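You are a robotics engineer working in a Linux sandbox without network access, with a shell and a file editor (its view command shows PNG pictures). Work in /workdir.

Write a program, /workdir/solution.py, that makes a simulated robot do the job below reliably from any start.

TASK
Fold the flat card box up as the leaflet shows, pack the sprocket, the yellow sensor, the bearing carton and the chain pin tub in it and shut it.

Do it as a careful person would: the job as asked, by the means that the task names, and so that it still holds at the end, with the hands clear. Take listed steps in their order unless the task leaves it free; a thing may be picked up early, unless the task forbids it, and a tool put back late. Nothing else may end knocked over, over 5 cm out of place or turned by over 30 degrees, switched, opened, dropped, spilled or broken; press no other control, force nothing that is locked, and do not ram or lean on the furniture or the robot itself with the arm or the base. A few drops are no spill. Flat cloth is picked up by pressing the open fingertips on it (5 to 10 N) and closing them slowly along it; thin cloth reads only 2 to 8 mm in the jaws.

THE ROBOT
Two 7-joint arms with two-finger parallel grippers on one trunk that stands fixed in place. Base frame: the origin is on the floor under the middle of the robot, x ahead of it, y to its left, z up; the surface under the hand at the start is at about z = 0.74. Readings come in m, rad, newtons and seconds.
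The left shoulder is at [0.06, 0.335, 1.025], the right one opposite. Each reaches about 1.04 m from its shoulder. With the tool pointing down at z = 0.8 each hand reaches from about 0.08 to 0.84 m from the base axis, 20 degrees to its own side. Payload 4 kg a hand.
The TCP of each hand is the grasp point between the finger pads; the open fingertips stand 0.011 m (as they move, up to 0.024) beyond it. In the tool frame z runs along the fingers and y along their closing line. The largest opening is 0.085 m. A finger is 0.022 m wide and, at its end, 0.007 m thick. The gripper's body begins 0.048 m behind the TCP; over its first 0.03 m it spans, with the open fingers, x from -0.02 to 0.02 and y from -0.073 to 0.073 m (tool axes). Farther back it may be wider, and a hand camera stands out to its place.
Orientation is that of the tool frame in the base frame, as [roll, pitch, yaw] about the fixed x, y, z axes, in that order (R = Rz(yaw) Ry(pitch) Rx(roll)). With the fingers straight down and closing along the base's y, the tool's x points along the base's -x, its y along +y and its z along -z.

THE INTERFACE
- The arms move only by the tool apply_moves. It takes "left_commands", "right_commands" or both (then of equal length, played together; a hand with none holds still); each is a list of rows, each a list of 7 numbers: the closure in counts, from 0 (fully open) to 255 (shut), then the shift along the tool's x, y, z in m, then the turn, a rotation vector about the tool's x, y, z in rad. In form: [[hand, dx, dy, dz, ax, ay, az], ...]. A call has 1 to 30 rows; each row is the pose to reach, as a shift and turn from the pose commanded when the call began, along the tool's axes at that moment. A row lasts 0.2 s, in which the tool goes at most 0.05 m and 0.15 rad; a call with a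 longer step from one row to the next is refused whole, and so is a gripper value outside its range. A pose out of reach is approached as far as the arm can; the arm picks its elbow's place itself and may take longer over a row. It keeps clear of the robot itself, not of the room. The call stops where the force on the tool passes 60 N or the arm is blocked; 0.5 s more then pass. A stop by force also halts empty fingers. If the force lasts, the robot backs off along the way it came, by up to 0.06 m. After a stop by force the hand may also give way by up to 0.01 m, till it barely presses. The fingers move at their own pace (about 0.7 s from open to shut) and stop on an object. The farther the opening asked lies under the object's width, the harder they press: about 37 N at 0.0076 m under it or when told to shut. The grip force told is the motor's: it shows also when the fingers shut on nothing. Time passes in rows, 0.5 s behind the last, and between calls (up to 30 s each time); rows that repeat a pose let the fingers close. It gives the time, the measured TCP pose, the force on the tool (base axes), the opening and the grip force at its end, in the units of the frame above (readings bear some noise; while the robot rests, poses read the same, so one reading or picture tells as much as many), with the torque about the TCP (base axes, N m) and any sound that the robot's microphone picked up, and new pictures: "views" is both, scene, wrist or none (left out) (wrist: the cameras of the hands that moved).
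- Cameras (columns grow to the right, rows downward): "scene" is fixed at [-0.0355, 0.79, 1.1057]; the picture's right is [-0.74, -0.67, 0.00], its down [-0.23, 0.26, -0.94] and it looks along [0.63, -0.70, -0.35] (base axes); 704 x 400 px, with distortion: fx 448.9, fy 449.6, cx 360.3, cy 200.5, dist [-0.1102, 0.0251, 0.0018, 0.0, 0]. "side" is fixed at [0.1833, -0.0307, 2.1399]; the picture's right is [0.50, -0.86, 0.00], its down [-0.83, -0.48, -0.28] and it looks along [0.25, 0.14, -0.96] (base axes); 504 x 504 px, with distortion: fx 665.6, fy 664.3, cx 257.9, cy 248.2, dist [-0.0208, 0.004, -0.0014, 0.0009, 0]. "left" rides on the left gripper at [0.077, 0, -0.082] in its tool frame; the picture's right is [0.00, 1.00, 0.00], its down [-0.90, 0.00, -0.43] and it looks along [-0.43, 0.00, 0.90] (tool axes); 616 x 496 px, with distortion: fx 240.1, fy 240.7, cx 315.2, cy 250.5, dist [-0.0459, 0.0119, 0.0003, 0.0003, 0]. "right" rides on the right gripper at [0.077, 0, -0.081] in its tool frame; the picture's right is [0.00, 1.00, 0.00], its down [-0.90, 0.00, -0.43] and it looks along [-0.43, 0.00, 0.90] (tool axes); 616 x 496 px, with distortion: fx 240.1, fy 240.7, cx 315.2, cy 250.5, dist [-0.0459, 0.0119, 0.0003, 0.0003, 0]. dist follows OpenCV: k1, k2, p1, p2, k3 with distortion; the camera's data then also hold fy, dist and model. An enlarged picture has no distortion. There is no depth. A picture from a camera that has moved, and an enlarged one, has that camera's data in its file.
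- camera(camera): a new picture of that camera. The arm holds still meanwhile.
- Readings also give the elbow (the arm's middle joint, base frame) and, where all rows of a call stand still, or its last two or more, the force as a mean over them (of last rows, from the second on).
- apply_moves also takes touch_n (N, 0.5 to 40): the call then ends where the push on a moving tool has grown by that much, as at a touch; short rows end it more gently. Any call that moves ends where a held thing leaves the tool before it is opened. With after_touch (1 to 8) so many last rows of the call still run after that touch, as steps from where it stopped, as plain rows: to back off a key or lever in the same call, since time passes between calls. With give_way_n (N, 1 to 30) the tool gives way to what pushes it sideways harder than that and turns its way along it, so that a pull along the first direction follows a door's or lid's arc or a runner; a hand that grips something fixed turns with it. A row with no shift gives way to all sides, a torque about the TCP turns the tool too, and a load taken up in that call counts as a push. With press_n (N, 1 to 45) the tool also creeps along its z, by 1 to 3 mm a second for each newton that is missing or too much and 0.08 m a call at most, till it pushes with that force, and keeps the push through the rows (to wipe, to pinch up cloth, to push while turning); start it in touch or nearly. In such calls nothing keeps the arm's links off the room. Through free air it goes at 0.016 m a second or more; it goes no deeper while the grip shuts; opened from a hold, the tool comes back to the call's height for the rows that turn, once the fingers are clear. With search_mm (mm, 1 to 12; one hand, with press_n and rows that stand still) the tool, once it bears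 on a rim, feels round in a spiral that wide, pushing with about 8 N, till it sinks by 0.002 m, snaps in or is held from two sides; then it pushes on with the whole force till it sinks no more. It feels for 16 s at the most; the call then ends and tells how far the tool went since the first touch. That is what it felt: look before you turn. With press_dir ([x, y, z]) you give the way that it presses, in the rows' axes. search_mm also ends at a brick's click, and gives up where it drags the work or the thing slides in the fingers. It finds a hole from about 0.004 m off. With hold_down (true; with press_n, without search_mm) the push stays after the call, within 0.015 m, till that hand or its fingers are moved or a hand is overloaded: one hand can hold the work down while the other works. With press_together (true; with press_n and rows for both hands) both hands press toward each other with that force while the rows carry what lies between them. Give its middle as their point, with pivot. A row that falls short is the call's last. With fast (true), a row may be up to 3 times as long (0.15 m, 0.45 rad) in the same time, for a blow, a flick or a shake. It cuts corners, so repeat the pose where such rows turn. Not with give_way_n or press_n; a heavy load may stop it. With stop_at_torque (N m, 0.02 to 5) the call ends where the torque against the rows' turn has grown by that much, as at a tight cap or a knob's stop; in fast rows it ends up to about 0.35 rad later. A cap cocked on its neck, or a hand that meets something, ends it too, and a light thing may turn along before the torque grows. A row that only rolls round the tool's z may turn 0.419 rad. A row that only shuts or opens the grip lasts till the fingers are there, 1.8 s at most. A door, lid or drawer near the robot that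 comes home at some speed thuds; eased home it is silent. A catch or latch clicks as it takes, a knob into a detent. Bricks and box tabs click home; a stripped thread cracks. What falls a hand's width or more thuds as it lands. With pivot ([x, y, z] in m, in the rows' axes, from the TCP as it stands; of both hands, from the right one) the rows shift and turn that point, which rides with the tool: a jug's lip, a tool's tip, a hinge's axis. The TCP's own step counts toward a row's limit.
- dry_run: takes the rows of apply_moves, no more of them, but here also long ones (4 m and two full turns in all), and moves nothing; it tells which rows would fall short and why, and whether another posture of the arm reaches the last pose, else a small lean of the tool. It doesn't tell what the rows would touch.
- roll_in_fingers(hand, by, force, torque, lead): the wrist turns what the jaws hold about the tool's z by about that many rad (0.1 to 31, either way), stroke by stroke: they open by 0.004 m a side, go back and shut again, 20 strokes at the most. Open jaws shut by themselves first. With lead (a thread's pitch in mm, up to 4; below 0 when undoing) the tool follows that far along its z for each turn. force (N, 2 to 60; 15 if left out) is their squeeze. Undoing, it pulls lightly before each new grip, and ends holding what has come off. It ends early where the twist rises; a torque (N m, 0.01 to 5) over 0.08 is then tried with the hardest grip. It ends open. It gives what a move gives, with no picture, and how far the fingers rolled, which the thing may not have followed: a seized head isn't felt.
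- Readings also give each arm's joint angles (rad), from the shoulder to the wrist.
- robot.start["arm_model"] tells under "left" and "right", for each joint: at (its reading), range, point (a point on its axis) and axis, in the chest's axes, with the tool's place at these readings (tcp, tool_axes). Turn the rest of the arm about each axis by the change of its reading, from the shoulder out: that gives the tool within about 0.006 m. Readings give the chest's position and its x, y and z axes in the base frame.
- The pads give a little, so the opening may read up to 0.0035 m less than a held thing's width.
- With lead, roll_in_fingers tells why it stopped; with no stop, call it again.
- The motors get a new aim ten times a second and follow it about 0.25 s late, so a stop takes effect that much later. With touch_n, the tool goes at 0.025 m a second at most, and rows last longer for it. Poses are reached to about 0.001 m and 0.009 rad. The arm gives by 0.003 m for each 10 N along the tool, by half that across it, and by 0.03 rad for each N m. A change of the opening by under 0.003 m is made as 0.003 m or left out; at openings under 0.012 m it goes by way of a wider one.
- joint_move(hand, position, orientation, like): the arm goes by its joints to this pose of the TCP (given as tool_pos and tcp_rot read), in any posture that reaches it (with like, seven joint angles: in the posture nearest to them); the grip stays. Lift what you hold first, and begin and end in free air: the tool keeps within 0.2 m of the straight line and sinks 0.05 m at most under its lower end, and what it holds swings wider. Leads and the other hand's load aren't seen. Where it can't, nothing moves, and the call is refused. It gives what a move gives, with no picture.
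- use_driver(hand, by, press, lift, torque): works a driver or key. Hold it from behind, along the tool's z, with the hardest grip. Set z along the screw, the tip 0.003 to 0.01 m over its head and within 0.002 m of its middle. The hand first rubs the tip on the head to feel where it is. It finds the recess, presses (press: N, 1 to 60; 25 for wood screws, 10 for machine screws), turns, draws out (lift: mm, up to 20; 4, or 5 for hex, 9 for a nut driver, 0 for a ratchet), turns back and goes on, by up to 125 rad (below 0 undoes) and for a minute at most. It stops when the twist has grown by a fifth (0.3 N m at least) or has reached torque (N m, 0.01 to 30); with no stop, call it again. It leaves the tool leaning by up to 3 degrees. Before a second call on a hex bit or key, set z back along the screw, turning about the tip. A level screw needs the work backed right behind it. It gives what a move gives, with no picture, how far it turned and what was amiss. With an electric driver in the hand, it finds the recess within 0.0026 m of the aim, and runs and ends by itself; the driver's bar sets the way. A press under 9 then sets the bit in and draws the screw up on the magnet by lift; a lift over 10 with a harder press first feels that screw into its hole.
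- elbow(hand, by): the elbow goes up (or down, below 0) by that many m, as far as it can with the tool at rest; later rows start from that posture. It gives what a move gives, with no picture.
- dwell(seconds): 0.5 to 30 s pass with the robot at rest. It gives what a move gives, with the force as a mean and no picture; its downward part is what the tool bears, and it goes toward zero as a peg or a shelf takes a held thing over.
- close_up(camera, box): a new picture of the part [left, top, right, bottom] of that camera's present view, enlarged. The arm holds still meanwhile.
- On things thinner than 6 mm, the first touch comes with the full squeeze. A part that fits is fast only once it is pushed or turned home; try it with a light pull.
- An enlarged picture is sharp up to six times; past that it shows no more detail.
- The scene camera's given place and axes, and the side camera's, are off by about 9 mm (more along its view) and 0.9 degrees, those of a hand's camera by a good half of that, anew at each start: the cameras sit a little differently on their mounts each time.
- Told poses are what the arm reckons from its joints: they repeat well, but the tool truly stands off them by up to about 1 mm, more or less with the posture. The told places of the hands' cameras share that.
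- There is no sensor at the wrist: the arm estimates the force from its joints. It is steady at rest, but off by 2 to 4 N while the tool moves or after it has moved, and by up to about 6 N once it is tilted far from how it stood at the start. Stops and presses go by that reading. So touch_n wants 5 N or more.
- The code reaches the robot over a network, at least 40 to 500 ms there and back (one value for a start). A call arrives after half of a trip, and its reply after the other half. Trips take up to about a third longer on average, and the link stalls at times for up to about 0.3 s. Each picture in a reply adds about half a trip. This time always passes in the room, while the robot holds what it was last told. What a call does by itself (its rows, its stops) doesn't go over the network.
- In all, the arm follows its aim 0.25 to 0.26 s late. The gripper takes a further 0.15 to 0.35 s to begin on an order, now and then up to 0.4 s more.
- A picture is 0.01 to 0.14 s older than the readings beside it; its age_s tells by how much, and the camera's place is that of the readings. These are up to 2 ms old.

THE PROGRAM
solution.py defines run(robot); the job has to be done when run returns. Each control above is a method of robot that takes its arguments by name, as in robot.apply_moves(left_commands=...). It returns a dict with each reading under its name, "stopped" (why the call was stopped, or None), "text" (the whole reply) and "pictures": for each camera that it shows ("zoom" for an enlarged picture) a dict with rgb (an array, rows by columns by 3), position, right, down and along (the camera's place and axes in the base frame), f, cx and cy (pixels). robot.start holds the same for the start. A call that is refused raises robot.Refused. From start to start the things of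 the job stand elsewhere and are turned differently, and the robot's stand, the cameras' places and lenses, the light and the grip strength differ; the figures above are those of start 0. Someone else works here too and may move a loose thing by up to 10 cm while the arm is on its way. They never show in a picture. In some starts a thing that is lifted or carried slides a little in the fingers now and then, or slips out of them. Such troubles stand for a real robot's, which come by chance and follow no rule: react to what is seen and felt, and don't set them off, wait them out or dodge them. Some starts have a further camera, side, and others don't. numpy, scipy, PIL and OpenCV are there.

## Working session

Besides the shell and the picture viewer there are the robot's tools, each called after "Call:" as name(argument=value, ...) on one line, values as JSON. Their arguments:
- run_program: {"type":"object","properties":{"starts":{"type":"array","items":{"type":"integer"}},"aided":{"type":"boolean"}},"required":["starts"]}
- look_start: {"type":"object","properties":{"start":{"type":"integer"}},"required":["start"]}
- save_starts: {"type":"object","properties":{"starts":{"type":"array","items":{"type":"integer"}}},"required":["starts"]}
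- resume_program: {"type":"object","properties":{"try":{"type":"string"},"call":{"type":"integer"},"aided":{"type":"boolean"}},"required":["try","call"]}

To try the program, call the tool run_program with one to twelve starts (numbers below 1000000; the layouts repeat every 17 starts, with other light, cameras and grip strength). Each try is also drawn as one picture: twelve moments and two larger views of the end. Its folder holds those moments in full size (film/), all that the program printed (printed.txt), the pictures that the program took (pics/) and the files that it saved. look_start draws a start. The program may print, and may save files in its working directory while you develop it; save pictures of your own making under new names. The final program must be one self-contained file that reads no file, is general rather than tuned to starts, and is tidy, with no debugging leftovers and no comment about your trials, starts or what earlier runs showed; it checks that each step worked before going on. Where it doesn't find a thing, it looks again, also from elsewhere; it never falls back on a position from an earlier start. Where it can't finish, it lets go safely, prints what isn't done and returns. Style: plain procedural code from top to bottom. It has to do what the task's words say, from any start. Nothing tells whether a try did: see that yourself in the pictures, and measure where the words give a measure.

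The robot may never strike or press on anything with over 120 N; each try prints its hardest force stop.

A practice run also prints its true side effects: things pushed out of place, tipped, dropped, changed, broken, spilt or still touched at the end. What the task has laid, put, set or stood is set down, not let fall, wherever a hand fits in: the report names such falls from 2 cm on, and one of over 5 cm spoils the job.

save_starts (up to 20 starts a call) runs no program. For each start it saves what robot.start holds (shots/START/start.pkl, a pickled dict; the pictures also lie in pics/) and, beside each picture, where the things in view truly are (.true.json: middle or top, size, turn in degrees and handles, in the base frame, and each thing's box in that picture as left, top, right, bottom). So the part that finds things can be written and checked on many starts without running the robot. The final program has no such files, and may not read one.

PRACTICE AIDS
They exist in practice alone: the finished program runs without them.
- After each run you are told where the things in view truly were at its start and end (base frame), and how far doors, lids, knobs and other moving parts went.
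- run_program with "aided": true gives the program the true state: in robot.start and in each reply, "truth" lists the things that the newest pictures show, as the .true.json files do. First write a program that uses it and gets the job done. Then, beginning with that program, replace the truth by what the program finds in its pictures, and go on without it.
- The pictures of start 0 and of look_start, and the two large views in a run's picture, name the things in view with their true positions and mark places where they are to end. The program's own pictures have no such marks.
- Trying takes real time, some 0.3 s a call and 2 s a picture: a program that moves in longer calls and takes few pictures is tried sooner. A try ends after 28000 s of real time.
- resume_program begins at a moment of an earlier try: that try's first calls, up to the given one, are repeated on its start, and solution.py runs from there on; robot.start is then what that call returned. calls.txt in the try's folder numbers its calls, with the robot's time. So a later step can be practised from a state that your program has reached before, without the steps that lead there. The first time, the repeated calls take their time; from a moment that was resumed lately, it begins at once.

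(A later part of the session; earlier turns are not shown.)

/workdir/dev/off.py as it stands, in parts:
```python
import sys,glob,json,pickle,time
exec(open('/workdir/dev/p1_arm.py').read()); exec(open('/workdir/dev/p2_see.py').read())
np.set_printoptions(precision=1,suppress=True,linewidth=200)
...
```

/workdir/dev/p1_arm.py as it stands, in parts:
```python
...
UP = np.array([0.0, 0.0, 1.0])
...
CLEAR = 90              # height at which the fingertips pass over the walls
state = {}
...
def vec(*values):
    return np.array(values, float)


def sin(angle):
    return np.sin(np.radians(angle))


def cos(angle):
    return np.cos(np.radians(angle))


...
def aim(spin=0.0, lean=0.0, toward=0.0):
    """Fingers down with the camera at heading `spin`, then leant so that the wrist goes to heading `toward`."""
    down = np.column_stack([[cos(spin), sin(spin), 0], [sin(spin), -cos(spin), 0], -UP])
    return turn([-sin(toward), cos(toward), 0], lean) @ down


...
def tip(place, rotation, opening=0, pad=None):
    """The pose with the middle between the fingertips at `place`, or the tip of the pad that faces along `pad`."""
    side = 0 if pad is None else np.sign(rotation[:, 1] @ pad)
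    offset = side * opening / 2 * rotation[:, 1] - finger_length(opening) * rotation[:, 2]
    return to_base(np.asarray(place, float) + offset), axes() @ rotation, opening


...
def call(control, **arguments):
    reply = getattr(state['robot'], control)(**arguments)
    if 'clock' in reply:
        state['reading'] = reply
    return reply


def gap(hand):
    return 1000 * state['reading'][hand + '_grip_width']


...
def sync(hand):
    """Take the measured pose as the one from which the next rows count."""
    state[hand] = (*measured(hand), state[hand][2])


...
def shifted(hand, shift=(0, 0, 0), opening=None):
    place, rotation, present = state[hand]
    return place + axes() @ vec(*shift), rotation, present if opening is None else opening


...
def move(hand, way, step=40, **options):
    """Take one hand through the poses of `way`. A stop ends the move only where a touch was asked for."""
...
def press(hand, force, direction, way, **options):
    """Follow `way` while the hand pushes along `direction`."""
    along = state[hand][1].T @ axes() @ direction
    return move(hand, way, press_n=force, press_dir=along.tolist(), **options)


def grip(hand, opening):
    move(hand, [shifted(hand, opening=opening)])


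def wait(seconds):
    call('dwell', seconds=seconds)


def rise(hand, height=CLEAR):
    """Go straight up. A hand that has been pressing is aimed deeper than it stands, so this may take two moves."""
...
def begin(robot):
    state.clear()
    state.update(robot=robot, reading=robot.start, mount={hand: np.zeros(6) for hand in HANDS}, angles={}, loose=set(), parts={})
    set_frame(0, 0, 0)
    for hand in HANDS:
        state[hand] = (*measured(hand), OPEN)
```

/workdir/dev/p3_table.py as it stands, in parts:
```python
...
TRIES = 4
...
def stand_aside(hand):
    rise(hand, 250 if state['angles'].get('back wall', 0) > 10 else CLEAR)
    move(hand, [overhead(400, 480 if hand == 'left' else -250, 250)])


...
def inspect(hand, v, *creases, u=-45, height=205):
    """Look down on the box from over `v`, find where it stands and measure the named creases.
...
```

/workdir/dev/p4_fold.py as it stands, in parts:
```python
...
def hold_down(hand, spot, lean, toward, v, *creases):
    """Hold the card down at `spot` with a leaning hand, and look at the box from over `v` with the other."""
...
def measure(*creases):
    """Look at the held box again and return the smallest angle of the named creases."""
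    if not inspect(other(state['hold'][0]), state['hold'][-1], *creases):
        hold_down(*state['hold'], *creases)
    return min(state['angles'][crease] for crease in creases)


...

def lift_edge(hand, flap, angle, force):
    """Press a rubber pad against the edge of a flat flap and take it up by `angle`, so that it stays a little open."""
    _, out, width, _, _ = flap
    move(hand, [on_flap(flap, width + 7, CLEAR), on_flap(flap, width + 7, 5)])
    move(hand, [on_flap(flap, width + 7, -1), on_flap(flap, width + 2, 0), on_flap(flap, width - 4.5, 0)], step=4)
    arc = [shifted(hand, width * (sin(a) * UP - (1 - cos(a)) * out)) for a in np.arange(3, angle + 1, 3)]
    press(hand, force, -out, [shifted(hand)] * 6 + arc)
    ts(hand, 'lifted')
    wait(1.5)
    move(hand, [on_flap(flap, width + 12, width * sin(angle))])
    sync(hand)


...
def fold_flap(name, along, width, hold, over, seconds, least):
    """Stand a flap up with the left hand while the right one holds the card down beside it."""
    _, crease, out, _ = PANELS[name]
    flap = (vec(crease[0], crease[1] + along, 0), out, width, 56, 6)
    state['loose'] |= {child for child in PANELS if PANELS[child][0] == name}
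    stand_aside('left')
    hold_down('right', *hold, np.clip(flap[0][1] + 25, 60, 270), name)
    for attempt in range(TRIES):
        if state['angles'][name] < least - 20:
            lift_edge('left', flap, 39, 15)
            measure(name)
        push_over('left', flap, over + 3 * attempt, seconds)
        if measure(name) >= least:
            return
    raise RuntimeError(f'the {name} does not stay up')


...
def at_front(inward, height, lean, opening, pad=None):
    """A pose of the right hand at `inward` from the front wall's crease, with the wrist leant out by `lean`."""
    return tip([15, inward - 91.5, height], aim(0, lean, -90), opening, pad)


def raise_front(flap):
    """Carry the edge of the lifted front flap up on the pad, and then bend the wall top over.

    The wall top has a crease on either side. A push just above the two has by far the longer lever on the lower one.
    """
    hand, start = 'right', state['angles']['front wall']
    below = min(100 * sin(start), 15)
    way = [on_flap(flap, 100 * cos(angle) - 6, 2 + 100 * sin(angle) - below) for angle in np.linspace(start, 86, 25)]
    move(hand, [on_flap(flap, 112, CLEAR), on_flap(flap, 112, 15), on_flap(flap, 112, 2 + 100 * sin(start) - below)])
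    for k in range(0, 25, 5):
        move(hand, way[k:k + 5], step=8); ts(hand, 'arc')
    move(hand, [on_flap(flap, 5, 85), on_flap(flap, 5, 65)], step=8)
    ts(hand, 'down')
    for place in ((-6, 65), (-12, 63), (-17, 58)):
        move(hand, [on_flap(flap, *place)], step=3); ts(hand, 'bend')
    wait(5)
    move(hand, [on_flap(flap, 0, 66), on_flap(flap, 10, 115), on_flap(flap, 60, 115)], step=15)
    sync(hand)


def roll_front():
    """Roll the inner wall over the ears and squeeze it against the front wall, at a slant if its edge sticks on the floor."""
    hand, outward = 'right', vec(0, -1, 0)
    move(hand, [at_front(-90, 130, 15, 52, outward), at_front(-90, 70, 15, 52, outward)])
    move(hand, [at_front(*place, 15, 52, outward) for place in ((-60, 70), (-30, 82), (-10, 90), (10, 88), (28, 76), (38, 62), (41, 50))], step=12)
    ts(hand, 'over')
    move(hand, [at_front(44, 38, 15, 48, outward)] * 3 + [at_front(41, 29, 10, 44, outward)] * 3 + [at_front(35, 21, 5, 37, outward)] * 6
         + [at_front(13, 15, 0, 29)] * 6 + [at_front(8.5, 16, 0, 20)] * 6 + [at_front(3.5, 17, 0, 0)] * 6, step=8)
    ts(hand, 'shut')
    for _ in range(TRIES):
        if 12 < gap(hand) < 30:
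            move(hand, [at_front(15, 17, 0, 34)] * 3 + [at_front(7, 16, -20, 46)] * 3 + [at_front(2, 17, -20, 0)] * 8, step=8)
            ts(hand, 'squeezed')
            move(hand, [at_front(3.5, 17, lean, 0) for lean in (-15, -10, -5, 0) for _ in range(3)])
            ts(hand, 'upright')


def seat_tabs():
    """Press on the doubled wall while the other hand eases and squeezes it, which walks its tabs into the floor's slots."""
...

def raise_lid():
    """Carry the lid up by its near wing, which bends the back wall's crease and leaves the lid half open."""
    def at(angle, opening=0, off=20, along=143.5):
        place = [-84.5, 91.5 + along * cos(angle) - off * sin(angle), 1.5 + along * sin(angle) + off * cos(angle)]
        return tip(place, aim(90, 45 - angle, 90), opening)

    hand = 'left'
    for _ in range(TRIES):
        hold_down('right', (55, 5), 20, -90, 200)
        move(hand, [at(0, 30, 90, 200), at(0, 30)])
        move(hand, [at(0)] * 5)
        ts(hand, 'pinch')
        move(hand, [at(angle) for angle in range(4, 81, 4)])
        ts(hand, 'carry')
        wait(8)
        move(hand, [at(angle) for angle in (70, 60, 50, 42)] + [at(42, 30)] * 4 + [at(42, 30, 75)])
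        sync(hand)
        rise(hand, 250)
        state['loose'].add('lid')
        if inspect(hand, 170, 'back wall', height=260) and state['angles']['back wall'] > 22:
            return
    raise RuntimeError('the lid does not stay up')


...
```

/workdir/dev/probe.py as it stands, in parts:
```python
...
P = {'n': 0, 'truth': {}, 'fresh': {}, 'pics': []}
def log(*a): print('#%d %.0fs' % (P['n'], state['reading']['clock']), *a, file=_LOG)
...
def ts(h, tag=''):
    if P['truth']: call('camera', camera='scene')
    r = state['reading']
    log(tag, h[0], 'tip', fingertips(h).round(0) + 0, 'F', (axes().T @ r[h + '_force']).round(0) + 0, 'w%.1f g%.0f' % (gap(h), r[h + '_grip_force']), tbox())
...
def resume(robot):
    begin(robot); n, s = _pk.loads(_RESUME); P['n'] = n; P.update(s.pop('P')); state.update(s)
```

```bash
cd /workdir && python3 - <<'E'
s=open('dev/p4_fold.py').read()
s=s.replace('def lift_edge(hand, flap, angle, force):','def lift_edge(hand, flap, angle):').replace("press(hand, force, -out, [shifted(hand)] * 6 + arc)\n    ts(hand, 'lifted')\n","press(hand, 15, -out, [shifted(hand)] * 6 + arc)\n").replace("lift_edge('left', flap, 39, 15)","lift_edge('left', flap, 39)")
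a=s.index('def raise_front(flap):'); b=s.index('def roll_front():')
s=s[:a]+'''def raise_front():
    """Push the lifted inner wall upright, pinch it and carry it up, which bends the front wall's crease."""
    hand, inward = 'right', vec(0, 1, 0)
    move(hand, [at_front(-112, height, 8, 42, inward) for height in (CLEAR, 20, 6)])
    move(hand, [at_front(-98, 6, 8, 42, inward), at_front(-88, 18, 8, 42, inward), at_front(-72, 29, 0, 42, inward)], step=12)
    move(hand, [at_front(-51, 27, 0, 0)] * 6)
    ts(hand, 'pinch')
    way = []
    for part in np.linspace(0, 1, 12)[1:]:
        wall, top, lean = 5 + 83 * part, 40 * part - 25, 20 * part
        way.append(at_front(-47.8 * cos(wall) + 7 * sin(top) + 15 * sin(lean), 1.5 + 47.8 * sin(wall) + 7 * cos(top) + 15 * cos(lean), -lean, 0))
    move(hand, way)
    wait(6)
    move(hand, [shifted(hand, opening=42)] * 4 + [at_front(-30, 75, 0, 42), at_front(-35, 115, 0, 42), at_front(-110, 115, 15, 42)], step=25)
    sync(hand)


'''+s[b:]
old=s[s.index("    move(hand, [at_front(44, 38, 15, 48, outward)] * 3"):s.index("    ts(hand, 'shut')\n")]
s=s.replace(old,'''    for place in ((36, 45, 15, 44), (31, 34, 10, 37), (21, 26, 5, 25), (13, 21, 0, 16)):
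        move(hand, [at_front(*place, outward)] * 4, step=8); ts(hand, 'roll')
    move(hand, [at_front(3.5, 19, 0, 0)] * 6, step=8)
''')
s=s.replace("(10, 88), (28, 76), (38, 62), (41, 50))]","(10, 88), (28, 76), (36, 62), (38, 52))]")
open('dev/p4_fold.py','w').write(s)
E
cat > dev/r1.py <<'E'
def run(robot):
    resume(robot)
    try:
        roll_front()
        if 6 < gap('right') < 14: seat_tabs()
        else: grip('right', 45)
        state['angles'].update({'wall top': 90, 'inner wall': 90})
        inspect('right', -90, 'front wall')
    except RuntimeError as e: log('FAILED', e)
E
./mk 049_start3 185
```

```text
ok
```

Call:
resume_program(try="049_start3", call=185, aided=true)

```text
start 3: the program ran to its end; ended at 489 s after 33 calls; force stops 0; side effects: none; picture: runs/058_start3/film.png
truly, at the start (base frame, m): flat card box middle [0.399, 0.15, 0.741], turned -23.0 degrees; sprocket middle [0.647, -0.079, 0.752], turned 9.0 degrees; flat card box inside top [0.399, 0.151, 0.743], turned -23.0 degrees; yellow sensor middle [0.311, -0.225, 0.75], turned 96.0 degrees; bearing carton middle [0.417, -0.088, 0.75], turned 38.0 degrees; chain pin tub middle [0.419, -0.177, 0.753], turned 0.0 degrees; flat card box right back ear middle [0.55, 0.211, 0.741], turned to 0.0 degrees (shut 90.0, open 0.0); flat card box back wall middle [0.444, 0.256, 0.741], turned to -0.0 degrees (shut 90.0, open 0.0); flat card box right side middle [0.505, 0.105, 0.741], turned to 0.0 degrees (shut 90.0, open 0.0); flat card box right lid wing middle [0.586, 0.32, 0.741], turned to 0.0 degrees (shut 90.0, open 0.0); flat card box lid middle [0.487, 0.358, 0.741], turned to 0.0 degrees (shut 90.0, open 0.0); leaflet middle [0.768, 0.195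, 0.873], turned -97.0 degrees; flat card box left back ear middle [0.337, 0.301, 0.741], turned to 0.0 degrees (shut 90.0, open 0.0); flat card box right front ear middle [0.459, -0.003, 0.741], turned to -0.0 degrees (shut 90.0, open 0.0); flat card box left side middle [0.292, 0.195, 0.741], turned to 0.0 degrees (shut 90.0, open 0.0); flat card box front wall middle [0.353, 0.043, 0.741], turned to -0.0 degrees (shut 90.0, open 0.0)
truly, at the end (base frame, m): flat card box middle [0.487, 0.133, 0.742], turned -1.0 degrees; sprocket middle [0.646, -0.164, 0.752], turned 16.0 degrees; flat card box inside top [0.488, 0.135, 0.743], turned -1.0 degrees; yellow sensor middle [0.311, -0.225, 0.75], turned 96.0 degrees; bearing carton middle [0.521, -0.165, 0.75], turned 67.0 degrees; chain pin tub middle [0.419, -0.177, 0.753], turned 0.0 degrees; flat card box wall top middle [0.485, 0.044, 0.79], turned to 85.7 degrees (shut 90.0, open 0.0); flat card box left front ear middle [0.423, 0.046, 0.766], turned to 89.6 degrees (shut 90.0, open 0.0); flat card box inner wall middle [0.485, 0.048, 0.766], turned to 93.4 degrees (shut 90.0, open 0.0); flat card box front wall middle [0.485, 0.041, 0.766], turned to 89.4 degrees (shut 90.0, open 0.0); flat card box left side middle [0.396, 0.135, 0.766], turned to 89.1 degrees (shut 90.0, open 0.0); flat card box right front ear middle [0.548, 0.043, 0.766], turned to 89.6 degrees (shut 90.0, open 0.0); flat card box right side middle [0.579, 0.131, 0.766], turned to 89.1 degrees (shut 90.0, open 0.0); flat card box left back ear middle [0.425, 0.223, 0.766], turned to 89.5 degrees (shut 90.0, open 0.0); flat card box lid flap middle [0.496, 0.465, 0.742], turned to 0.0 degrees (shut 90.0, open 0.0); flat card box right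 back ear middle [0.555, 0.219, 0.766], turned to 90.2 degrees (shut 90.0, open 0.0)
truly, parts that move: flat card box right back ear turns from 90 (shut) to 0 (open) degrees: 0 at the start, 0 to 90.3 on the way, 90.2 at the end; flat card box back wall turns from 90 (shut) to 0 (open) degrees: -0 at the start, -0.8 to 0.4 on the way, -0 at the end; flat card box right side turns from 90 (shut) to 0 (open) degrees: 0 at the start, 0 to 89.1 on the way, 89.1 at the end; flat card box right lid wing turns from 90 (shut) to 0 (open) degrees: 0 at the start, 0 to 0 on the way, 0 at the end; flat card box lid turns from 90 (shut) to 0 (open) degrees: 0 at the start, -0.4 to 0 on the way, -0.4 at the end; flat card box left back ear turns from 90 (shut) to 0 (open) degrees: 0 at the start, 0 to 89.6 on the way, 89.5 at the end; flat card box right front ear turns from 90 (shut) to 0 (open) degrees: -0 at the start, -0 to 90.7 on the way, 89.6 at the end; flat card box left side turns from 90 (shut) to 0 (open) degrees: 0 at the start, 0 to 89.1 on the way, 89.1 at the end
```

```bash
cd /workdir && ./lg
```

```text
== runs/058_start3
#188 445s over r tip [15 -78 45] F [0 1 4] w52.4 g1 err[1 0] y-0.5 true: FW=87.2 WT=13.9 IW=84.3 NS=84.4 NFE=91.0 NBE=89.6 FS=84.9 FFE=90.7 FBE=90.3
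#190 447s roll r tip [15 -76 40] F [-1 2 3] w44.4 g0 err[1 0] y-0.5 true: IW=94.2
#192 449s roll r tip [15 -78 32] F [0 2 4] w36.7 g1 err[1 0] y-0.5 true: FW=86.5 IW=110.3 NFE=89.1 FFE=89.2
#194 451s roll r tip [15 -81 27] F [0 7 3] w25.6 g3 err[1 0] y-0.5 true: FW=90.1 WT=12.7 IW=128.2 NS=86.3 FS=86.2
#196 453s roll r tip [15 -84 25] F [-2 4 7] w19.2 g18 err[1 0] y-0.5 true: WT=28.3 IW=126.8 NFE=89.9 FS=86.9 FFE=89.9
#198 456s shut r tip [15 -87 24] F [-3 2 11] w11.5 g23 err[1 0] y-0.5 true: WT=51.9 IW=125.1 NS=87.5
#207 473s says: heard: click, click
#211 478s seated l tip [-67 -87 52] F [-5 3 29] w0.0 g34 err[3 0] y0.5 true: WT=86.8 IW=93.8 NS=89.0 FS=89.0
#218 488s inspect r ok [487.3 132.6 -1.4] FW~87.9 err[0 0] y0.4 true: WT=85.7
```

```bash
cd /workdir && grep -n "FW~\|WT~" runs/049_start{0,1,2,6}/log.txt | cut -c1-170 | head -30; ./mk 049_start4 177
```

```text
runs/049_start0/log.txt:27:#179 494s inspect r ok [524.3  81.3   0.1] WT~14.0 err[-1.  0.] y-0.1 true: WT=21.3 IW=0.8
runs/049_start0/log.txt:29:#188 521s inspect r ok [524.7  81.3  -0.1] FW~47.2 err[-1. -1.] y0.1 true: FW=46.1 WT=37.5 IW=2.5
runs/049_start0/log.txt:36:#217 586s inspect r ok [524.8  80.9   0.5] FW~88.9 err[-1.  0.] y-0.5 true: IW=85.8
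runs/049_start0/log.txt:44:#261 713s inspect l ok [529.1  88.8   0.3] FW~-0.1 err[ 1. -3.] y0.7 true:
runs/049_start0/log.txt:45:#269 734s inspect l ok [529.7  89.9   0.3] FW~17.3 err[ 0. -4.] y0.7 true: FW=12.9
runs/049_start0/log.txt:47:#276 763s inspect l ok [529.9  90.7   0.3] FW~89.8 err[ 0. -4.] y0.7 true: FW=92.0
runs/049_start1/log.txt:28:#190 444s inspect r ok [560.5  14.1  -1.5] WT~18.4 err[0. 1.] y0.5 true: WT=19.0 IW=3.3
runs/049_start1/log.txt:30:#199 468s inspect r ok [560.6  14.4  -1.5] FW~46.3 err[1. 1.] y-0.5 true: FW=45.1 WT=36.6 IW=4.9
runs/049_start1/log.txt:36:#218 516s inspect r ok [561.4  13.6  -1.8] FW~49.4 err[1. 0.] y-0.2 true: FW=51.3 WT=55.0 IW=58.5 NS=85.9 NFE=88.2 FS=85.6 FFE=88.1
runs/049_start1/log.txt:45:#246 575s inspect r ok [561.9  13.1  -2.1] FW~39.9 err[1. 1.] y0.1 true: FW=43.3 WT=55.1 IW=58.5 NS=85.9 NFE=92.4 FS=85.6 FFE=89.9
runs/049_start1/log.txt:54:#273 634s inspect r ok [561.8  13.   -2.4] FW~39.9 err[1. 1.] y0.4 true: FW=42.5 WT=55.1 IW=58.5 NS=85.9 NFE=92.4 FS=85.6 FFE=89.9
runs/049_start1/log.txt:61:#299 692s inspect r ok [562.9  12.9  -2.7] FW~41.0 err[1. 0.] y-0.3 true: FW=43.8 WT=55.1 IW=58.5 NS=85.9 NFE=92.4 FS=85.6 FFE=89.9
runs/049_start2/log.txt:24:#163 380s inspect r ok [489.3 132.4  -0.8] WT~14.3 err[1. 2.] y-0.2 true: WT=19.7 IW=2.7
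runs/049_start2/log.txt:26:#172 403s inspect r ok [489.5 133.2  -0.9] FW~46.8 err[2. 0.] y-0.1 true: FW=46.4 WT=35.4 IW=4.4
runs/049_start2/log.txt:32:#198 448s inspect r ok [490.1 133.2  -0.8] FW~86.1 err[1. 0.] y-0.2 true: IW=85.8
runs/049_start2/log.txt:40:#242 562s inspect l ok [500.  140.5  -0.5] FW~3.6 err[ 0. -2.] y0.5 true:
runs/049_start2/log.txt:41:#250 580s inspect l ok [502.3 141.2   0. ] FW~28.0 err[-2. -2.] y-0.0 true: FW=18.4
runs/049_start2/log.txt:43:#257 608s inspect l ok [502.8 141.5   0.1] FW~89.2 err[-3. -1.] y-0.1 true: FW=91.3
runs/049_start6/log.txt:26:#177 410s inspect r ok [469.4  52.2   0.1] WT~14.4 err[0. 0.] y-0.1 true: WT=17.9 IW=4.0
runs/049_start6/log.txt:28:#186 434s inspect r ok [469.5  51.9  -0.2] FW~47.5 err[0. 0.] y0.2 true: FW=46.5 WT=33.6 IW=5.6
ok
```

Call:
resume_program(try="049_start4", call=177, aided=true)

```text
start 4: the program ran to its end; ended at 487 s after 39 calls; force stops 0; side effects: none; picture: runs/059_start4/film.png
truly, at the start (base frame, m): flat card box middle [0.468, 0.154, 0.741], turned -9.0 degrees; sprocket middle [0.304, -0.171, 0.752], turned 46.0 degrees; flat card box inside top [0.468, 0.156, 0.743], turned -9.0 degrees; yellow sensor middle [0.442, -0.372, 0.75], turned -66.0 degrees; bearing carton middle [0.439, -0.1, 0.75], turned -109.0 degrees; chain pin tub middle [0.403, -0.204, 0.753], turned 39.0 degrees; flat card box right side middle [0.583, 0.137, 0.741], turned to 0.0 degrees (shut 90.0, open 0.0); flat card box right front ear middle [0.565, 0.021, 0.741], turned to -0.0 degrees (shut 90.0, open 0.0); flat card box front wall middle [0.451, 0.04, 0.741], turned to -0.0 degrees (shut 90.0, open 0.0); leaflet middle [0.767, 0.11, 0.873], turned -92.0 degrees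; flat card box wall top middle [0.447, 0.013, 0.741], turned to -0.0 degrees (shut 90.0, open 0.0); flat card box right back ear middle [0.599, 0.251, 0.741], turned to 0.0 degrees (shut 90.0, open 0.0); flat card box back wall middle [0.485, 0.269, 0.741], turned to -0.0 degrees (shut 90.0, open 0.0); flat card box inner wall middle [0.443, -0.014, 0.741], turned to 0.0 degrees (shut 90.0, open 0.0); flat card box left side middle [0.354, 0.172, 0.741], turned to 0.0 degrees (shut 90.0, open 0.0); flat card box left front ear middle [0.336, 0.055, 0.741], turned to -0.0 degrees (shut 90.0, open 0.0)
truly, at the end (base frame, m): flat card box middle [0.484, 0.137, 0.742], turned -2.0 degrees; sprocket middle [0.304, -0.171, 0.752], turned 46.0 degrees; flat card box inside top [0.485, 0.139, 0.743], turned -2.0 degrees; yellow sensor middle [0.442, -0.372, 0.75], turned -66.0 degrees; bearing carton middle [0.501, -0.166, 0.75], turned -98.0 degrees; chain pin tub middle [0.403, -0.204, 0.753], turned 39.0 degrees; flat card box wall top middle [0.481, 0.049, 0.789], turned to 91.2 degrees (shut 90.0, open 0.0); flat card box left front ear middle [0.418, 0.052, 0.766], turned to 89.6 degrees (shut 90.0, open 0.0); flat card box front wall middle [0.48, 0.045, 0.766], turned to 89.4 degrees (shut 90.0, open 0.0); flat card box inner wall middle [0.481, 0.053, 0.766], turned to 88.0 degrees (shut 90.0, open 0.0); flat card box left side middle [0.393, 0.141, 0.766], turned to 89.3 degrees (shut 90.0, open 0.0); flat card box right front ear middle [0.543, 0.046, 0.766], turned to 89.6 degrees (shut 90.0, open 0.0); flat card box right side middle [0.576, 0.133, 0.766], turned to 89.3 degrees (shut 90.0, open 0.0); flat card box left back ear middle [0.424, 0.229, 0.766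], turned to 89.2 degrees (shut 90.0, open 0.0); flat card box lid flap middle [0.499, 0.469, 0.742], turned to 0.0 degrees (shut 90.0, open 0.0); flat card box left lid wing middle [0.389, 0.371, 0.742], turned to 0.1 degrees (shut 90.0, open 0.0)
truly, parts that move: flat card box right side turns from 90 (shut) to 0 (open) degrees: 0 at the start, 0 to 143 on the way, 89.3 at the end; flat card box right front ear turns from 90 (shut) to 0 (open) degrees: -0 at the start, -19.4 to 159.4 on the way, 89.6 at the end; flat card box front wall turns from 90 (shut) to 0 (open) degrees: -0 at the start, -0.1 to 90.4 on the way, 89.4 at the end; flat card box wall top turns from 90 (shut) to 0 (open) degrees: -0 at the start, -0.1 to 92.6 on the way, 91.2 at the end; flat card box right back ear turns from 90 (shut) to 0 (open) degrees: 0 at the start, -19.4 to 157.1 on the way, 89.6 at the end; flat card box back wall turns from 90 (shut) to 0 (open) degrees: -0 at the start, -1.5 to 0.6 on the way, -0 at the end; flat card box inner wall turns from 90 (shut) to 0 (open) degrees: 0 at the start, 0 to 111.1 on the way, 88 at the end; flat card box left side turns from 90 (shut) to 0 (open) degrees: 0 at the start, 0 to 146.4 on the way, 89.3 at the end
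```

```bash
cd /workdir && ./lg
```

```text
== runs/059_start4
#180 439s over r tip [16 -79 46] F [0 -1 5] w52.8 g1 err[0 -2] y-0.4 true: FW=85.3 WT=75.8 IW=16.5 NS=86.1 NFE=91.4 NBE=89.2 FS=86.0 FFE=91.9 FBE=89.6
#182 441s roll r tip [16 -76 41] F [0 -1 6] w44.9 g2 err[0 -2] y-0.4 true: FW=83.1 WT=85.7 NS=88.3 NFE=89.5 FS=88.4 FFE=89.8
#184 443s roll r tip [16 -78 35] F [-2 0 7] w38.7 g4 err[0 -2] y-0.4 true: FW=84.2 WT=88.0 IW=28.6 NS=89.9 FS=89.8
#185 445s STOP 3 (right hand): left; 
#187 445s roll r tip [16 -82 28] F [-2 -1 5] w26.8 g6 err[0 -2] y-0.4 true: FW=86.6 WT=81.7 IW=59.1
#189 448s roll r tip [16 -86 25] F [-1 -1 8] w18.0 g4 err[0 -2] y-0.4 true: FW=88.9 WT=92.6 IW=67.7
#191 450s shut r tip [16 -86 25] F [-1 0 10] w17.2 g22 err[0 -2] y-0.4 true: WT=91.0 IW=70.3
#193 454s squeezed r tip [14 -87 15] F [1 7 -2] w42.0 g19 err[0 -3] y-0.4 true: FW=87.1 WT=43.4 IW=104.5 NS=88.5 FS=88.5
#194 457s STOP 10 (right hand): left; 
#196 458s upright r tip [15 -91 18] F [-3 -4 0] w9.2 g21 err[0 -3] y-0.4 true: FW=90.4 WT=68.9 IW=111.1
#201 468s says: heard: click, click
#209 478s seated l tip [-67 -87 51] F [-4 4 30] w0.0 g18 err[0 0] y0.6 true: FW=89.5 WT=91.1 IW=89.5 NS=89.3 FS=89.3
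#216 487s inspect r ok [484.6 136.9 -2.3] FW~90.1 err[-1 0] y0.3 true: IW=88.0
```

```bash
cd /workdir && python3 - <<'E'
s=open('dev/p4_fold.py').read()
a=s.index("    move(hand, [at_front(-90, 130, 15, 52, outward)"); b=s.index("    move(hand, [at_front(3.5, 19, 0, 0)] * 6, step=8)")
s=s[:a]+'''    move(hand, [at_front(-80, 130, 15, 55, outward), at_front(-80, 68, 40, 55, outward)])
    move(hand, [at_front(-10, 72, 40, 55, outward), at_front(38, 73, 40, 55, outward)], step=12)
    ts(hand, 'up')
    move(hand, [at_front(38, 54, 15, 46, outward)], step=12)
    ts(hand, 'over')
    places = (36, 45, 15, 44), (31, 34, 10, 37), (21, 26, 5, 25), (13, 21, 0, 16)
    move(hand, [at_front(*place, outward) for place in places for _ in range(7)], step=8)
    ts(hand, 'roll')
'''+s[b:]
open('dev/p4_fold.py','w').write(s)
E
cat > dev/r1.py <<'E'
def run(robot):
    resume(robot)
    try:
        if P['n'] > 200:
            state['angles'].update({'wall top': 55, 'inner wall': 58})
            hold_down('left', (0, 55), 22, 90, -90)
        roll_front()
        if 6 < gap('right') < 14: seat_tabs()
        else: grip('right', 45)
        state['angles'].update({'wall top': 90, 'inner wall': 90})
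        inspect('right', -90, 'front wall')
    except RuntimeError as e: log('FAILED', e)
E
./mk 049_start1 218
```

```text
ok
```

Call:
resume_program(try="049_start1", call=218, aided=true)

```text
start 1: the program ran to its end; ended at 554 s after 22 calls; force stops 1, the hardest at 60 N; side effects: spares box is still touched; picture: runs/060_start1/film.png
truly, at the start (base frame, m): flat card box middle [0.525, 0.14, 0.741], turned -27.0 degrees; sprocket middle [0.546, -0.14, 0.752], turned -57.0 degrees; flat card box inside top [0.526, 0.142, 0.743], turned -27.0 degrees; yellow sensor middle [0.441, -0.159, 0.75], turned -142.0 degrees; bearing carton middle [0.687, -0.186, 0.75], turned 45.0 degrees; chain pin tub middle [0.706, -0.275, 0.753], turned -173.0 degrees; flat card box left side middle [0.423, 0.194, 0.741], turned to 0.0 degrees (shut 90.0, open 0.0); flat card box back wall middle [0.579, 0.243, 0.741], turned to -0.0 degrees (shut 90.0, open 0.0); flat card box right side middle [0.628, 0.087, 0.741], turned to 0.0 degrees (shut 90.0, open 0.0); flat card box front wall middle [0.472, 0.038, 0.741], turned to -0.0 degrees (shut 90.0, open 0.0); flat card box wall top middle [0.459, 0.013, 0.741], turned to -0.0 degrees (shut 90.0, open 0.0); flat card box left back ear middle [0.476, 0.296, 0.741], turned to 0.0 degrees (shut 90.0, open 0.0); flat card box right back ear middle [0.681, 0.189, 0.741], turned to 0.0 degrees (shut 90.0, open 0.0); flat card box left front ear middle [0.369, 0.089, 0.741], turned to -0.0 degrees (shut 90.0, open 0.0); flat card box right front ear middle [0.574, -0.017, 0.741], turned to -0.0 degrees (shut 90.0, open 0.0); flat card box inner wall middle [0.447, -0.011, 0.741], turned to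 0.0 degrees (shut 90.0, open 0.0)
truly, at the end (base frame, m): flat card box middle [0.563, 0.013, 0.741], turned -2.0 degrees; sprocket middle [0.525, -0.345, 0.752], turned -54.0 degrees; flat card box inside top [0.563, 0.014, 0.743], turned -2.0 degrees; yellow sensor middle [0.444, -0.286, 0.75], turned -117.0 degrees; bearing carton middle [0.606, -0.284, 0.75], turned 62.0 degrees; chain pin tub middle [0.706, -0.275, 0.753], turned -173.0 degrees; flat card box inner wall middle [0.559, -0.088, 0.797], turned to 57.4 degrees (shut 90.0, open 0.0); flat card box back wall middle [0.567, 0.128, 0.742], turned to 0.3 degrees (shut 90.0, open 0.0); flat card box wall top middle [0.559, -0.109, 0.782], turned to 43.4 degrees (shut 90.0, open 0.0); flat card box right back ear middle [0.633, 0.099, 0.768], turned to 89.6 degrees (shut 90.0, open 0.0); flat card box left back ear middle [0.5, 0.103, 0.767], turned to 90.3 degrees (shut 90.0, open 0.0); flat card box front wall middle [0.559, -0.094, 0.76], turned to 51.2 degrees (shut 90.0, open 0.0); flat card box right front ear middle [0.624, -0.078, 0.768], turned to 88.7 degrees (shut 90.0, open 0.0); flat card box left front ear middle [0.496, -0.074, 0.768], turned to 88.8 degrees (shut 90.0, open 0.0); flat card box right side middle [0.656, 0.009, 0.766], turned to 85.5 degrees (shut 90.0, open 0.0); flat card box left side middle [0.47, 0.016, 0.766], turned to 85.8 degrees (shut 90.0, open 0.0)
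truly, parts that move: flat card box left side turns from 90 (shut) to 0 (open) degrees: 0 at the start, 0 to 143.4 on the way, 85.8 at the end; flat card box back wall turns from 90 (shut) to 0 (open) degrees: -0 at the start, -0.5 to 0.4 on the way, 0.3 at the end; flat card box right side turns from 90 (shut) to 0 (open) degrees: 0 at the start, 0 to 142.9 on the way, 85.5 at the end; flat card box front wall turns from 90 (shut) to 0 (open) degrees: -0 at the start, -0.1 to 89.3 on the way, 51.2 at the end; flat card box wall top turns from 90 (shut) to 0 (open) degrees: -0 at the start, -0.1 to 95.8 on the way, 43.4 at the end; flat card box left back ear turns from 90 (shut) to 0 (open) degrees: 0 at the start, -20.5 to 156.8 on the way, 90.3 at the end; flat card box right back ear turns from 90 (shut) to 0 (open) degrees: 0 at the start, -19 to 157 on the way, 89.6 at the end; flat card box left front ear turns from 90 (shut) to 0 (open) degrees: -0 at the start, -20.5 to 160 on the way, 88.8 at the end
```

```bash
cd /workdir && ./lg; ./mk 049_start3 185
```

```text
== runs/060_start1
#225 525s inspect r ok [559.4 14.6 -1.9] err[1 0] y-0.1 true: FW=51.1 WT=54.9 IW=58.4 NS=85.9 NFE=88.2 NBE=90.4 FS=85.6 FFE=88.1 FBE=89.7
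#228 531s up r tip [15 -75 56] F [1 -5 2] w55.6 g1 err[2 0] y-0.1 true: FW=84.3 WT=53.6 IW=57.2 NFE=88.9 FFE=88.8
#230 532s over r tip [14 -76 48] F [0 -4 0] w46.4 g1 err[2 -1] y-0.1 true: NFE=89.7 FFE=89.9
#232 540s roll r tip [15 -86 22] F [1 -2 0] w16.4 g2 err[3 0] y-0.1 true: FW=88.6 WT=74.9 IW=91.4 NS=88.1 FS=88.1
#234 542s shut r tip [15 -88 22] F [0 -3 4] w13.2 g19 err[3 0] y-0.1 true: FW=89.3 WT=71.5 IW=101.7
#236 547s squeezed r tip [15 -85 16] F [2 6 0] w44.0 g19 err[3 0] y-0.1 true: FW=87.0 WT=40.0 NS=87.2 FS=87.2
#238 551s upright r tip [15 -79 19] F [2 11 -2] w43.6 g18 err[4 -2] y-0.1 true: FW=83.1 WT=31.2 IW=97.1 NFE=88.9 FFE=88.9
#240 554s says: stops so far: 1, the hardest at 60 N stopped in row 2 (left hand): the force on the tool passed its limit at 60 N (the readings are from after the sto
#240 554s inspect RAISED the right hand could not finish a move (stopped in row 2 (left hand): the force on the tool passed its limit at 60 N (the readings are from after the stop); the commanded pose
#240 554s FAILED the right hand could not finish a move (stopped in row 2 (left hand): the force on the tool passed its limit at 60 N (the readings are from after the stop); the commanded pose is now 
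ok
```

Call:
resume_program(try="049_start3", call=185, aided=true)

```text
start 3: the program ran to its end; ended at 492 s after 30 calls; force stops 0; side effects: none; picture: runs/061_start3/film.png
truly, at the start (base frame, m): flat card box middle [0.399, 0.15, 0.741], turned -23.0 degrees; sprocket middle [0.647, -0.079, 0.752], turned 9.0 degrees; flat card box inside top [0.399, 0.151, 0.743], turned -23.0 degrees; yellow sensor middle [0.311, -0.225, 0.75], turned 96.0 degrees; bearing carton middle [0.417, -0.088, 0.75], turned 38.0 degrees; chain pin tub middle [0.419, -0.177, 0.753], turned 0.0 degrees; flat card box right back ear middle [0.55, 0.211, 0.741], turned to 0.0 degrees (shut 90.0, open 0.0); flat card box back wall middle [0.444, 0.256, 0.741], turned to -0.0 degrees (shut 90.0, open 0.0); flat card box right side middle [0.505, 0.105, 0.741], turned to 0.0 degrees (shut 90.0, open 0.0); flat card box right lid wing middle [0.586, 0.32, 0.741], turned to 0.0 degrees (shut 90.0, open 0.0); flat card box lid middle [0.487, 0.358, 0.741], turned to 0.0 degrees (shut 90.0, open 0.0); leaflet middle [0.768, 0.195, 0.873], turned -97.0 degrees; flat card box left back ear middle [0.337, 0.301, 0.741], turned to 0.0 degrees (shut 90.0, open 0.0); flat card box right front ear middle [0.459, -0.003, 0.741], turned to -0.0 degrees (shut 90.0, open 0.0); flat card box left side middle [0.292, 0.195, 0.741], turned to 0.0 degrees (shut 90.0, open 0.0); flat card box front wall middle [0.353, 0.043, 0.741], turned to -0.0 degrees (shut 90.0, open 0.0)
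truly, at the end (base frame, m): flat card box middle [0.487, 0.132, 0.742], turned -1.0 degrees; sprocket middle [0.646, -0.164, 0.752], turned 16.0 degrees; flat card box inside top [0.487, 0.134, 0.743], turned -1.0 degrees; yellow sensor middle [0.311, -0.225, 0.75], turned 96.0 degrees; bearing carton middle [0.521, -0.165, 0.75], turned 67.0 degrees; chain pin tub middle [0.419, -0.177, 0.753], turned 0.0 degrees; flat card box wall top middle [0.485, 0.044, 0.79], turned to 86.1 degrees (shut 90.0, open 0.0); flat card box left front ear middle [0.422, 0.045, 0.766], turned to 89.6 degrees (shut 90.0, open 0.0); flat card box inner wall middle [0.485, 0.047, 0.766], turned to 93.0 degrees (shut 90.0, open 0.0); flat card box front wall middle [0.485, 0.04, 0.766], turned to 89.4 degrees (shut 90.0, open 0.0); flat card box left side middle [0.395, 0.134, 0.766], turned to 89.1 degrees (shut 90.0, open 0.0); flat card box right front ear middle [0.548, 0.042, 0.766], turned to 89.6 degrees (shut 90.0, open 0.0); flat card box right side middle [0.579, 0.13, 0.766], turned to 89.1 degrees (shut 90.0, open 0.0); flat card box left back ear middle [0.424, 0.222, 0.766], turned to 89.5 degrees (shut 90.0, open 0.0); flat card box lid flap middle [0.495, 0.464, 0.742], turned to 0.0 degrees (shut 90.0, open 0.0); flat card box left lid wing middle [0.387, 0.364, 0.742], turned to 0.2 degrees (shut 90.0, open 0.0)
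truly, parts that move: flat card box right back ear turns from 90 (shut) to 0 (open) degrees: 0 at the start, 0 to 90.3 on the way, 90.2 at the end; flat card box back wall turns from 90 (shut) to 0 (open) degrees: -0 at the start, -1.6 to 0.4 on the way, -0 at the end; flat card box right side turns from 90 (shut) to 0 (open) degrees: 0 at the start, 0 to 89.1 on the way, 89.1 at the end; flat card box right lid wing turns from 90 (shut) to 0 (open) degrees: 0 at the start, 0 to 0 on the way, 0 at the end; flat card box lid turns from 90 (shut) to 0 (open) degrees: 0 at the start, -0.4 to 0 on the way, -0.4 at the end; flat card box left back ear turns from 90 (shut) to 0 (open) degrees: 0 at the start, 0 to 89.6 on the way, 89.5 at the end; flat card box right front ear turns from 90 (shut) to 0 (open) degrees: -0 at the start, -0 to 90.8 on the way, 89.6 at the end; flat card box left side turns from 90 (shut) to 0 (open) degrees: 0 at the start, 0 to 89.1 on the way, 89.1 at the end
```

```bash
cd /workdir && ./lg
```

```text
== runs/061_start3
#188 444s up r tip [15 -75 55] F [-1 -1 -2] w55.2 g0 err[1 0] y-0.5 true: FW=90.5 WT=9.2 IW=56.2 NS=84.4 NFE=91.0 NBE=89.6 FS=84.8 FFE=90.7 FBE=90.3
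#190 446s over r tip [15 -76 49] F [0 1 0] w46.4 g1 err[1 0] y-0.5 true: FW=89.0 WT=13.1 IW=79.2
#192 454s roll r tip [15 -84 26] F [0 4 8] w18.7 g14 err[1 0] y-0.5 true: FW=90.4 WT=29.4 IW=125.7 NS=86.6 NFE=89.9 FS=86.6 FFE=89.9
#194 456s shut r tip [15 -87 24] F [-2 1 8] w12.0 g28 err[1 0] y-0.5 true: WT=49.5 IW=124.0 NS=87.3 FS=87.3
#201 470s says: heard: click, click
#207 478s seated l tip [-67 -87 52] F [-6 4 29] w0.0 g34 err[3 0] y0.5 true: FW=89.5 WT=87.3 IW=93.3 NS=89.1 FS=89.1
#215 491s inspect r ok [486.9 131.8 -1.3] FW~87.7 err[0 0] y0.3 true: WT=86.1
```

```bash
cd /workdir && grep -h "heard" runs/0{48,49}*/log.txt | cut -c1-150; ls tmp | head -80; cat runs/061_start3/calls.txt | sed -n 195,205p | cut -c1-250
```

```text
#205 419s    says: heard: click, click
#201 559s    says: heard: click, click
#182 427s    says: heard: click, click
a.png
col.py
col2.py
insp.py
k1.py
k2.py
lay.png
log.txt
m.png
m_left.jpg
m_right.jpg
m_scene.jpg
m_side.jpg
ob.png
of.png
om.png
parts.py
t1.py
t2.py
t3.py
t4.py
t5.py
195 457.7 s apply_moves
196 458.8 s apply_moves
197 462.5 s apply_moves
198 464.9 s apply_moves
199 466.7 s apply_moves
200 468.8 s apply_moves
201 470.4 s apply_moves
202 472.2 s apply_moves
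203 473.4 s apply_moves
204 474.8 s apply_moves
205 476.4 s apply_moves
```

```bash
cd /workdir && python3 - <<'E'
s=open('dev/p4_fold.py').read()
a=s.index("def roll_front():"); b=s.index("def raise_lid():")
s=s[:a]+'''def roll_front():
    """Stand the front wall up with the outer finger, roll the inner wall over the ears with the other and squeeze the two.

    If the inner wall's tabs stick on the floor, a squeeze at a slant bends it farther.
    """
    hand, outward = 'right', vec(0, -1, 0)
    move(hand, [at_front(-80, 130, 15, 55, outward), at_front(-80, 68, 40, 55, outward)])
    move(hand, [at_front(*place, outward) for place in ((-10, 72, 40, 55), (38, 73, 40, 55), (38, 54, 15, 46))], step=12)
    ts(hand, 'over')
    places = (36, 45, 15, 44), (31, 34, 10, 37), (21, 26, 5, 25), (13, 21, 0, 16)
    move(hand, [at_front(*place, outward) for place in places for _ in range(7)] + [at_front(3.5, 19, 0, 0)] * 6, step=8)
    ts(hand, 'shut')
    if 15 < gap(hand) < 30:
        move(hand, [at_front(15, 17, 0, 34)] * 3 + [at_front(7, 16, -20, 46)] * 3 + [at_front(2, 17, -20, 0)] * 8, step=8)
        ts(hand, 'squeezed')
        move(hand, [at_front(3.5, 17, lean, 0) for lean in (-15, -10, -5, 0) for _ in range(3)])
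        ts(hand, 'upright')
    return 6 < gap(hand) < 15


def seat_tabs():
    """Press on the doubled wall while the other hand eases and squeezes it, which walks its tabs into the floor's slots."""
    leant = aim(90, 32, 180)
    rise('left')
    move('left', [tip([-80, -55, CLEAR], leant), tip([-68, -86.5, 80], leant), tip([-68, -86.5, 63], leant)])
    press('left', 30, -UP, [shifted('left')] * 8, hold_down=True)
    for _ in range(2 * TRIES):
        grip('right', 13)
        grip('right', 0)
        if state['clicks'] >= 2:
            break
    ts('left', 'seated')
    grip('right', 30)
    rise('right')
    stand_aside('left')


def fold_front():
    """Stand the front wall up, roll it over the ears and lock it."""
    hold = 'left', (0, 55), 22, 90, -90
    state['loose'] |= {'front wall', 'wall top', 'inner wall'}
    stand_aside('right')
    hold_down(*hold)
    for _ in range(TRIES):
        if state['angles']['wall top'] + state['angles']['inner wall'] < 10:
            lift_edge('right', (vec(0, -141, 0), vec(0, -1, 0), 50.5, 42, 8), 51)
            measure('wall top')
        if state['angles']['wall top'] + state['angles']['inner wall'] >= 10:
            raise_front()
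            if measure('front wall') > 30:
                break
    else:
        raise RuntimeError('the front wall does not stay up')
    state['clicks'] = 0
    for attempt in range(TRIES):
        if roll_front():
            seat_tabs()
        else:
            grip('right', 70)
        state['angles'].update({'wall top': 90, 'inner wall': 90})
        inspect('right', -90, 'front wall')
        if state['angles']['front wall'] > 80 and (state['clicks'] >= 2 or attempt > 0):
            state['angles'].update({name: 90 for name in state['loose']})
            state['loose'].clear()
            return
        state['angles'].update({'wall top': 50, 'inner wall': 55})
        hold_down(*hold)
    raise RuntimeError('the front wall does not lock')


'''+s[b:]
s=s.replace("""at_front(-110, 115, 15, 42)], step=25)
    sync(hand)
""","""at_front(-110, 115, 15, 42)], step=25)
    sync(hand)
    state['angles'].update({'wall top': 32, 'inner wall': 5})
""")
open('dev/p4_fold.py','w').write(s)
s=open('dev/p1_arm.py').read()
s=s.replace("""        state['reading'] = reply
    return reply""","""        state['reading'] = reply
    state['clicks'] += reply['text'].count('click')
    return reply""")
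s=s.replace("angles={}, loose=set(), parts={})","angles={}, loose=set(), parts={}, clicks=0)")
open('dev/p1_arm.py','w').write(s)
E
grep -n "WT~" runs/049_start*/log.txt | cut -c1-140; grep -n "fit(\[view\]" dev/*.py; ./mk probe
```

```text
runs/049_start0/log.txt:27:#179 494s inspect r ok [524.3  81.3   0.1] WT~14.0 err[-1.  0.] y-0.1 true: WT=21.3 IW=0.8
runs/049_start1/log.txt:28:#190 444s inspect r ok [560.5  14.1  -1.5] WT~18.4 err[0. 1.] y0.5 true: WT=19.0 IW=3.3
runs/049_start2/log.txt:24:#163 380s inspect r ok [489.3 132.4  -0.8] WT~14.3 err[1. 2.] y-0.2 true: WT=19.7 IW=2.7
runs/049_start3/log.txt:27:#176 412s inspect r ok [484.4 131.7  -1.4] WT~17.4 err[1. 0.] y0.4 true: WT=2.8 IW=25.1
runs/049_start4/log.txt:26:#168 410s inspect r ok [484.8 135.8  -2.4] WT~13.1 err[-1. -1.] y-0.6 true: WT=17.0 IW=3.7
runs/049_start6/log.txt:26:#177 410s inspect r ok [469.4  52.2   0.1] WT~14.4 err[0. 0.] y-0.1 true: WT=17.9 IW=4.0
dev/p3_table.py:66:        agreeing = fit([view], sorted(state['loose']), spans)
ok
```

```bash
cd /workdir && python3 - <<'E'
s=open('dev/p4_fold.py').read()
a=s.index("    for _ in range(TRIES):\n        if state['angles']['wall top'] +"); b=s.index("    else:\n        raise RuntimeError('the front wall does not stay up')")
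s=s[:a]+'''    for attempt in range(TRIES):
        if attempt == 0 or measure('wall top') < 12:
            lift_edge('right', (vec(0, -141, 0), vec(0, -1, 0), 50.5, 42, 8), 51)
            measure('wall top')
        raise_front()
        if measure('front wall') > 30:
            break
'''+s[b:]
open('dev/p4_fold.py','w').write(s)
E
./mk probe
```

```text
ok
```

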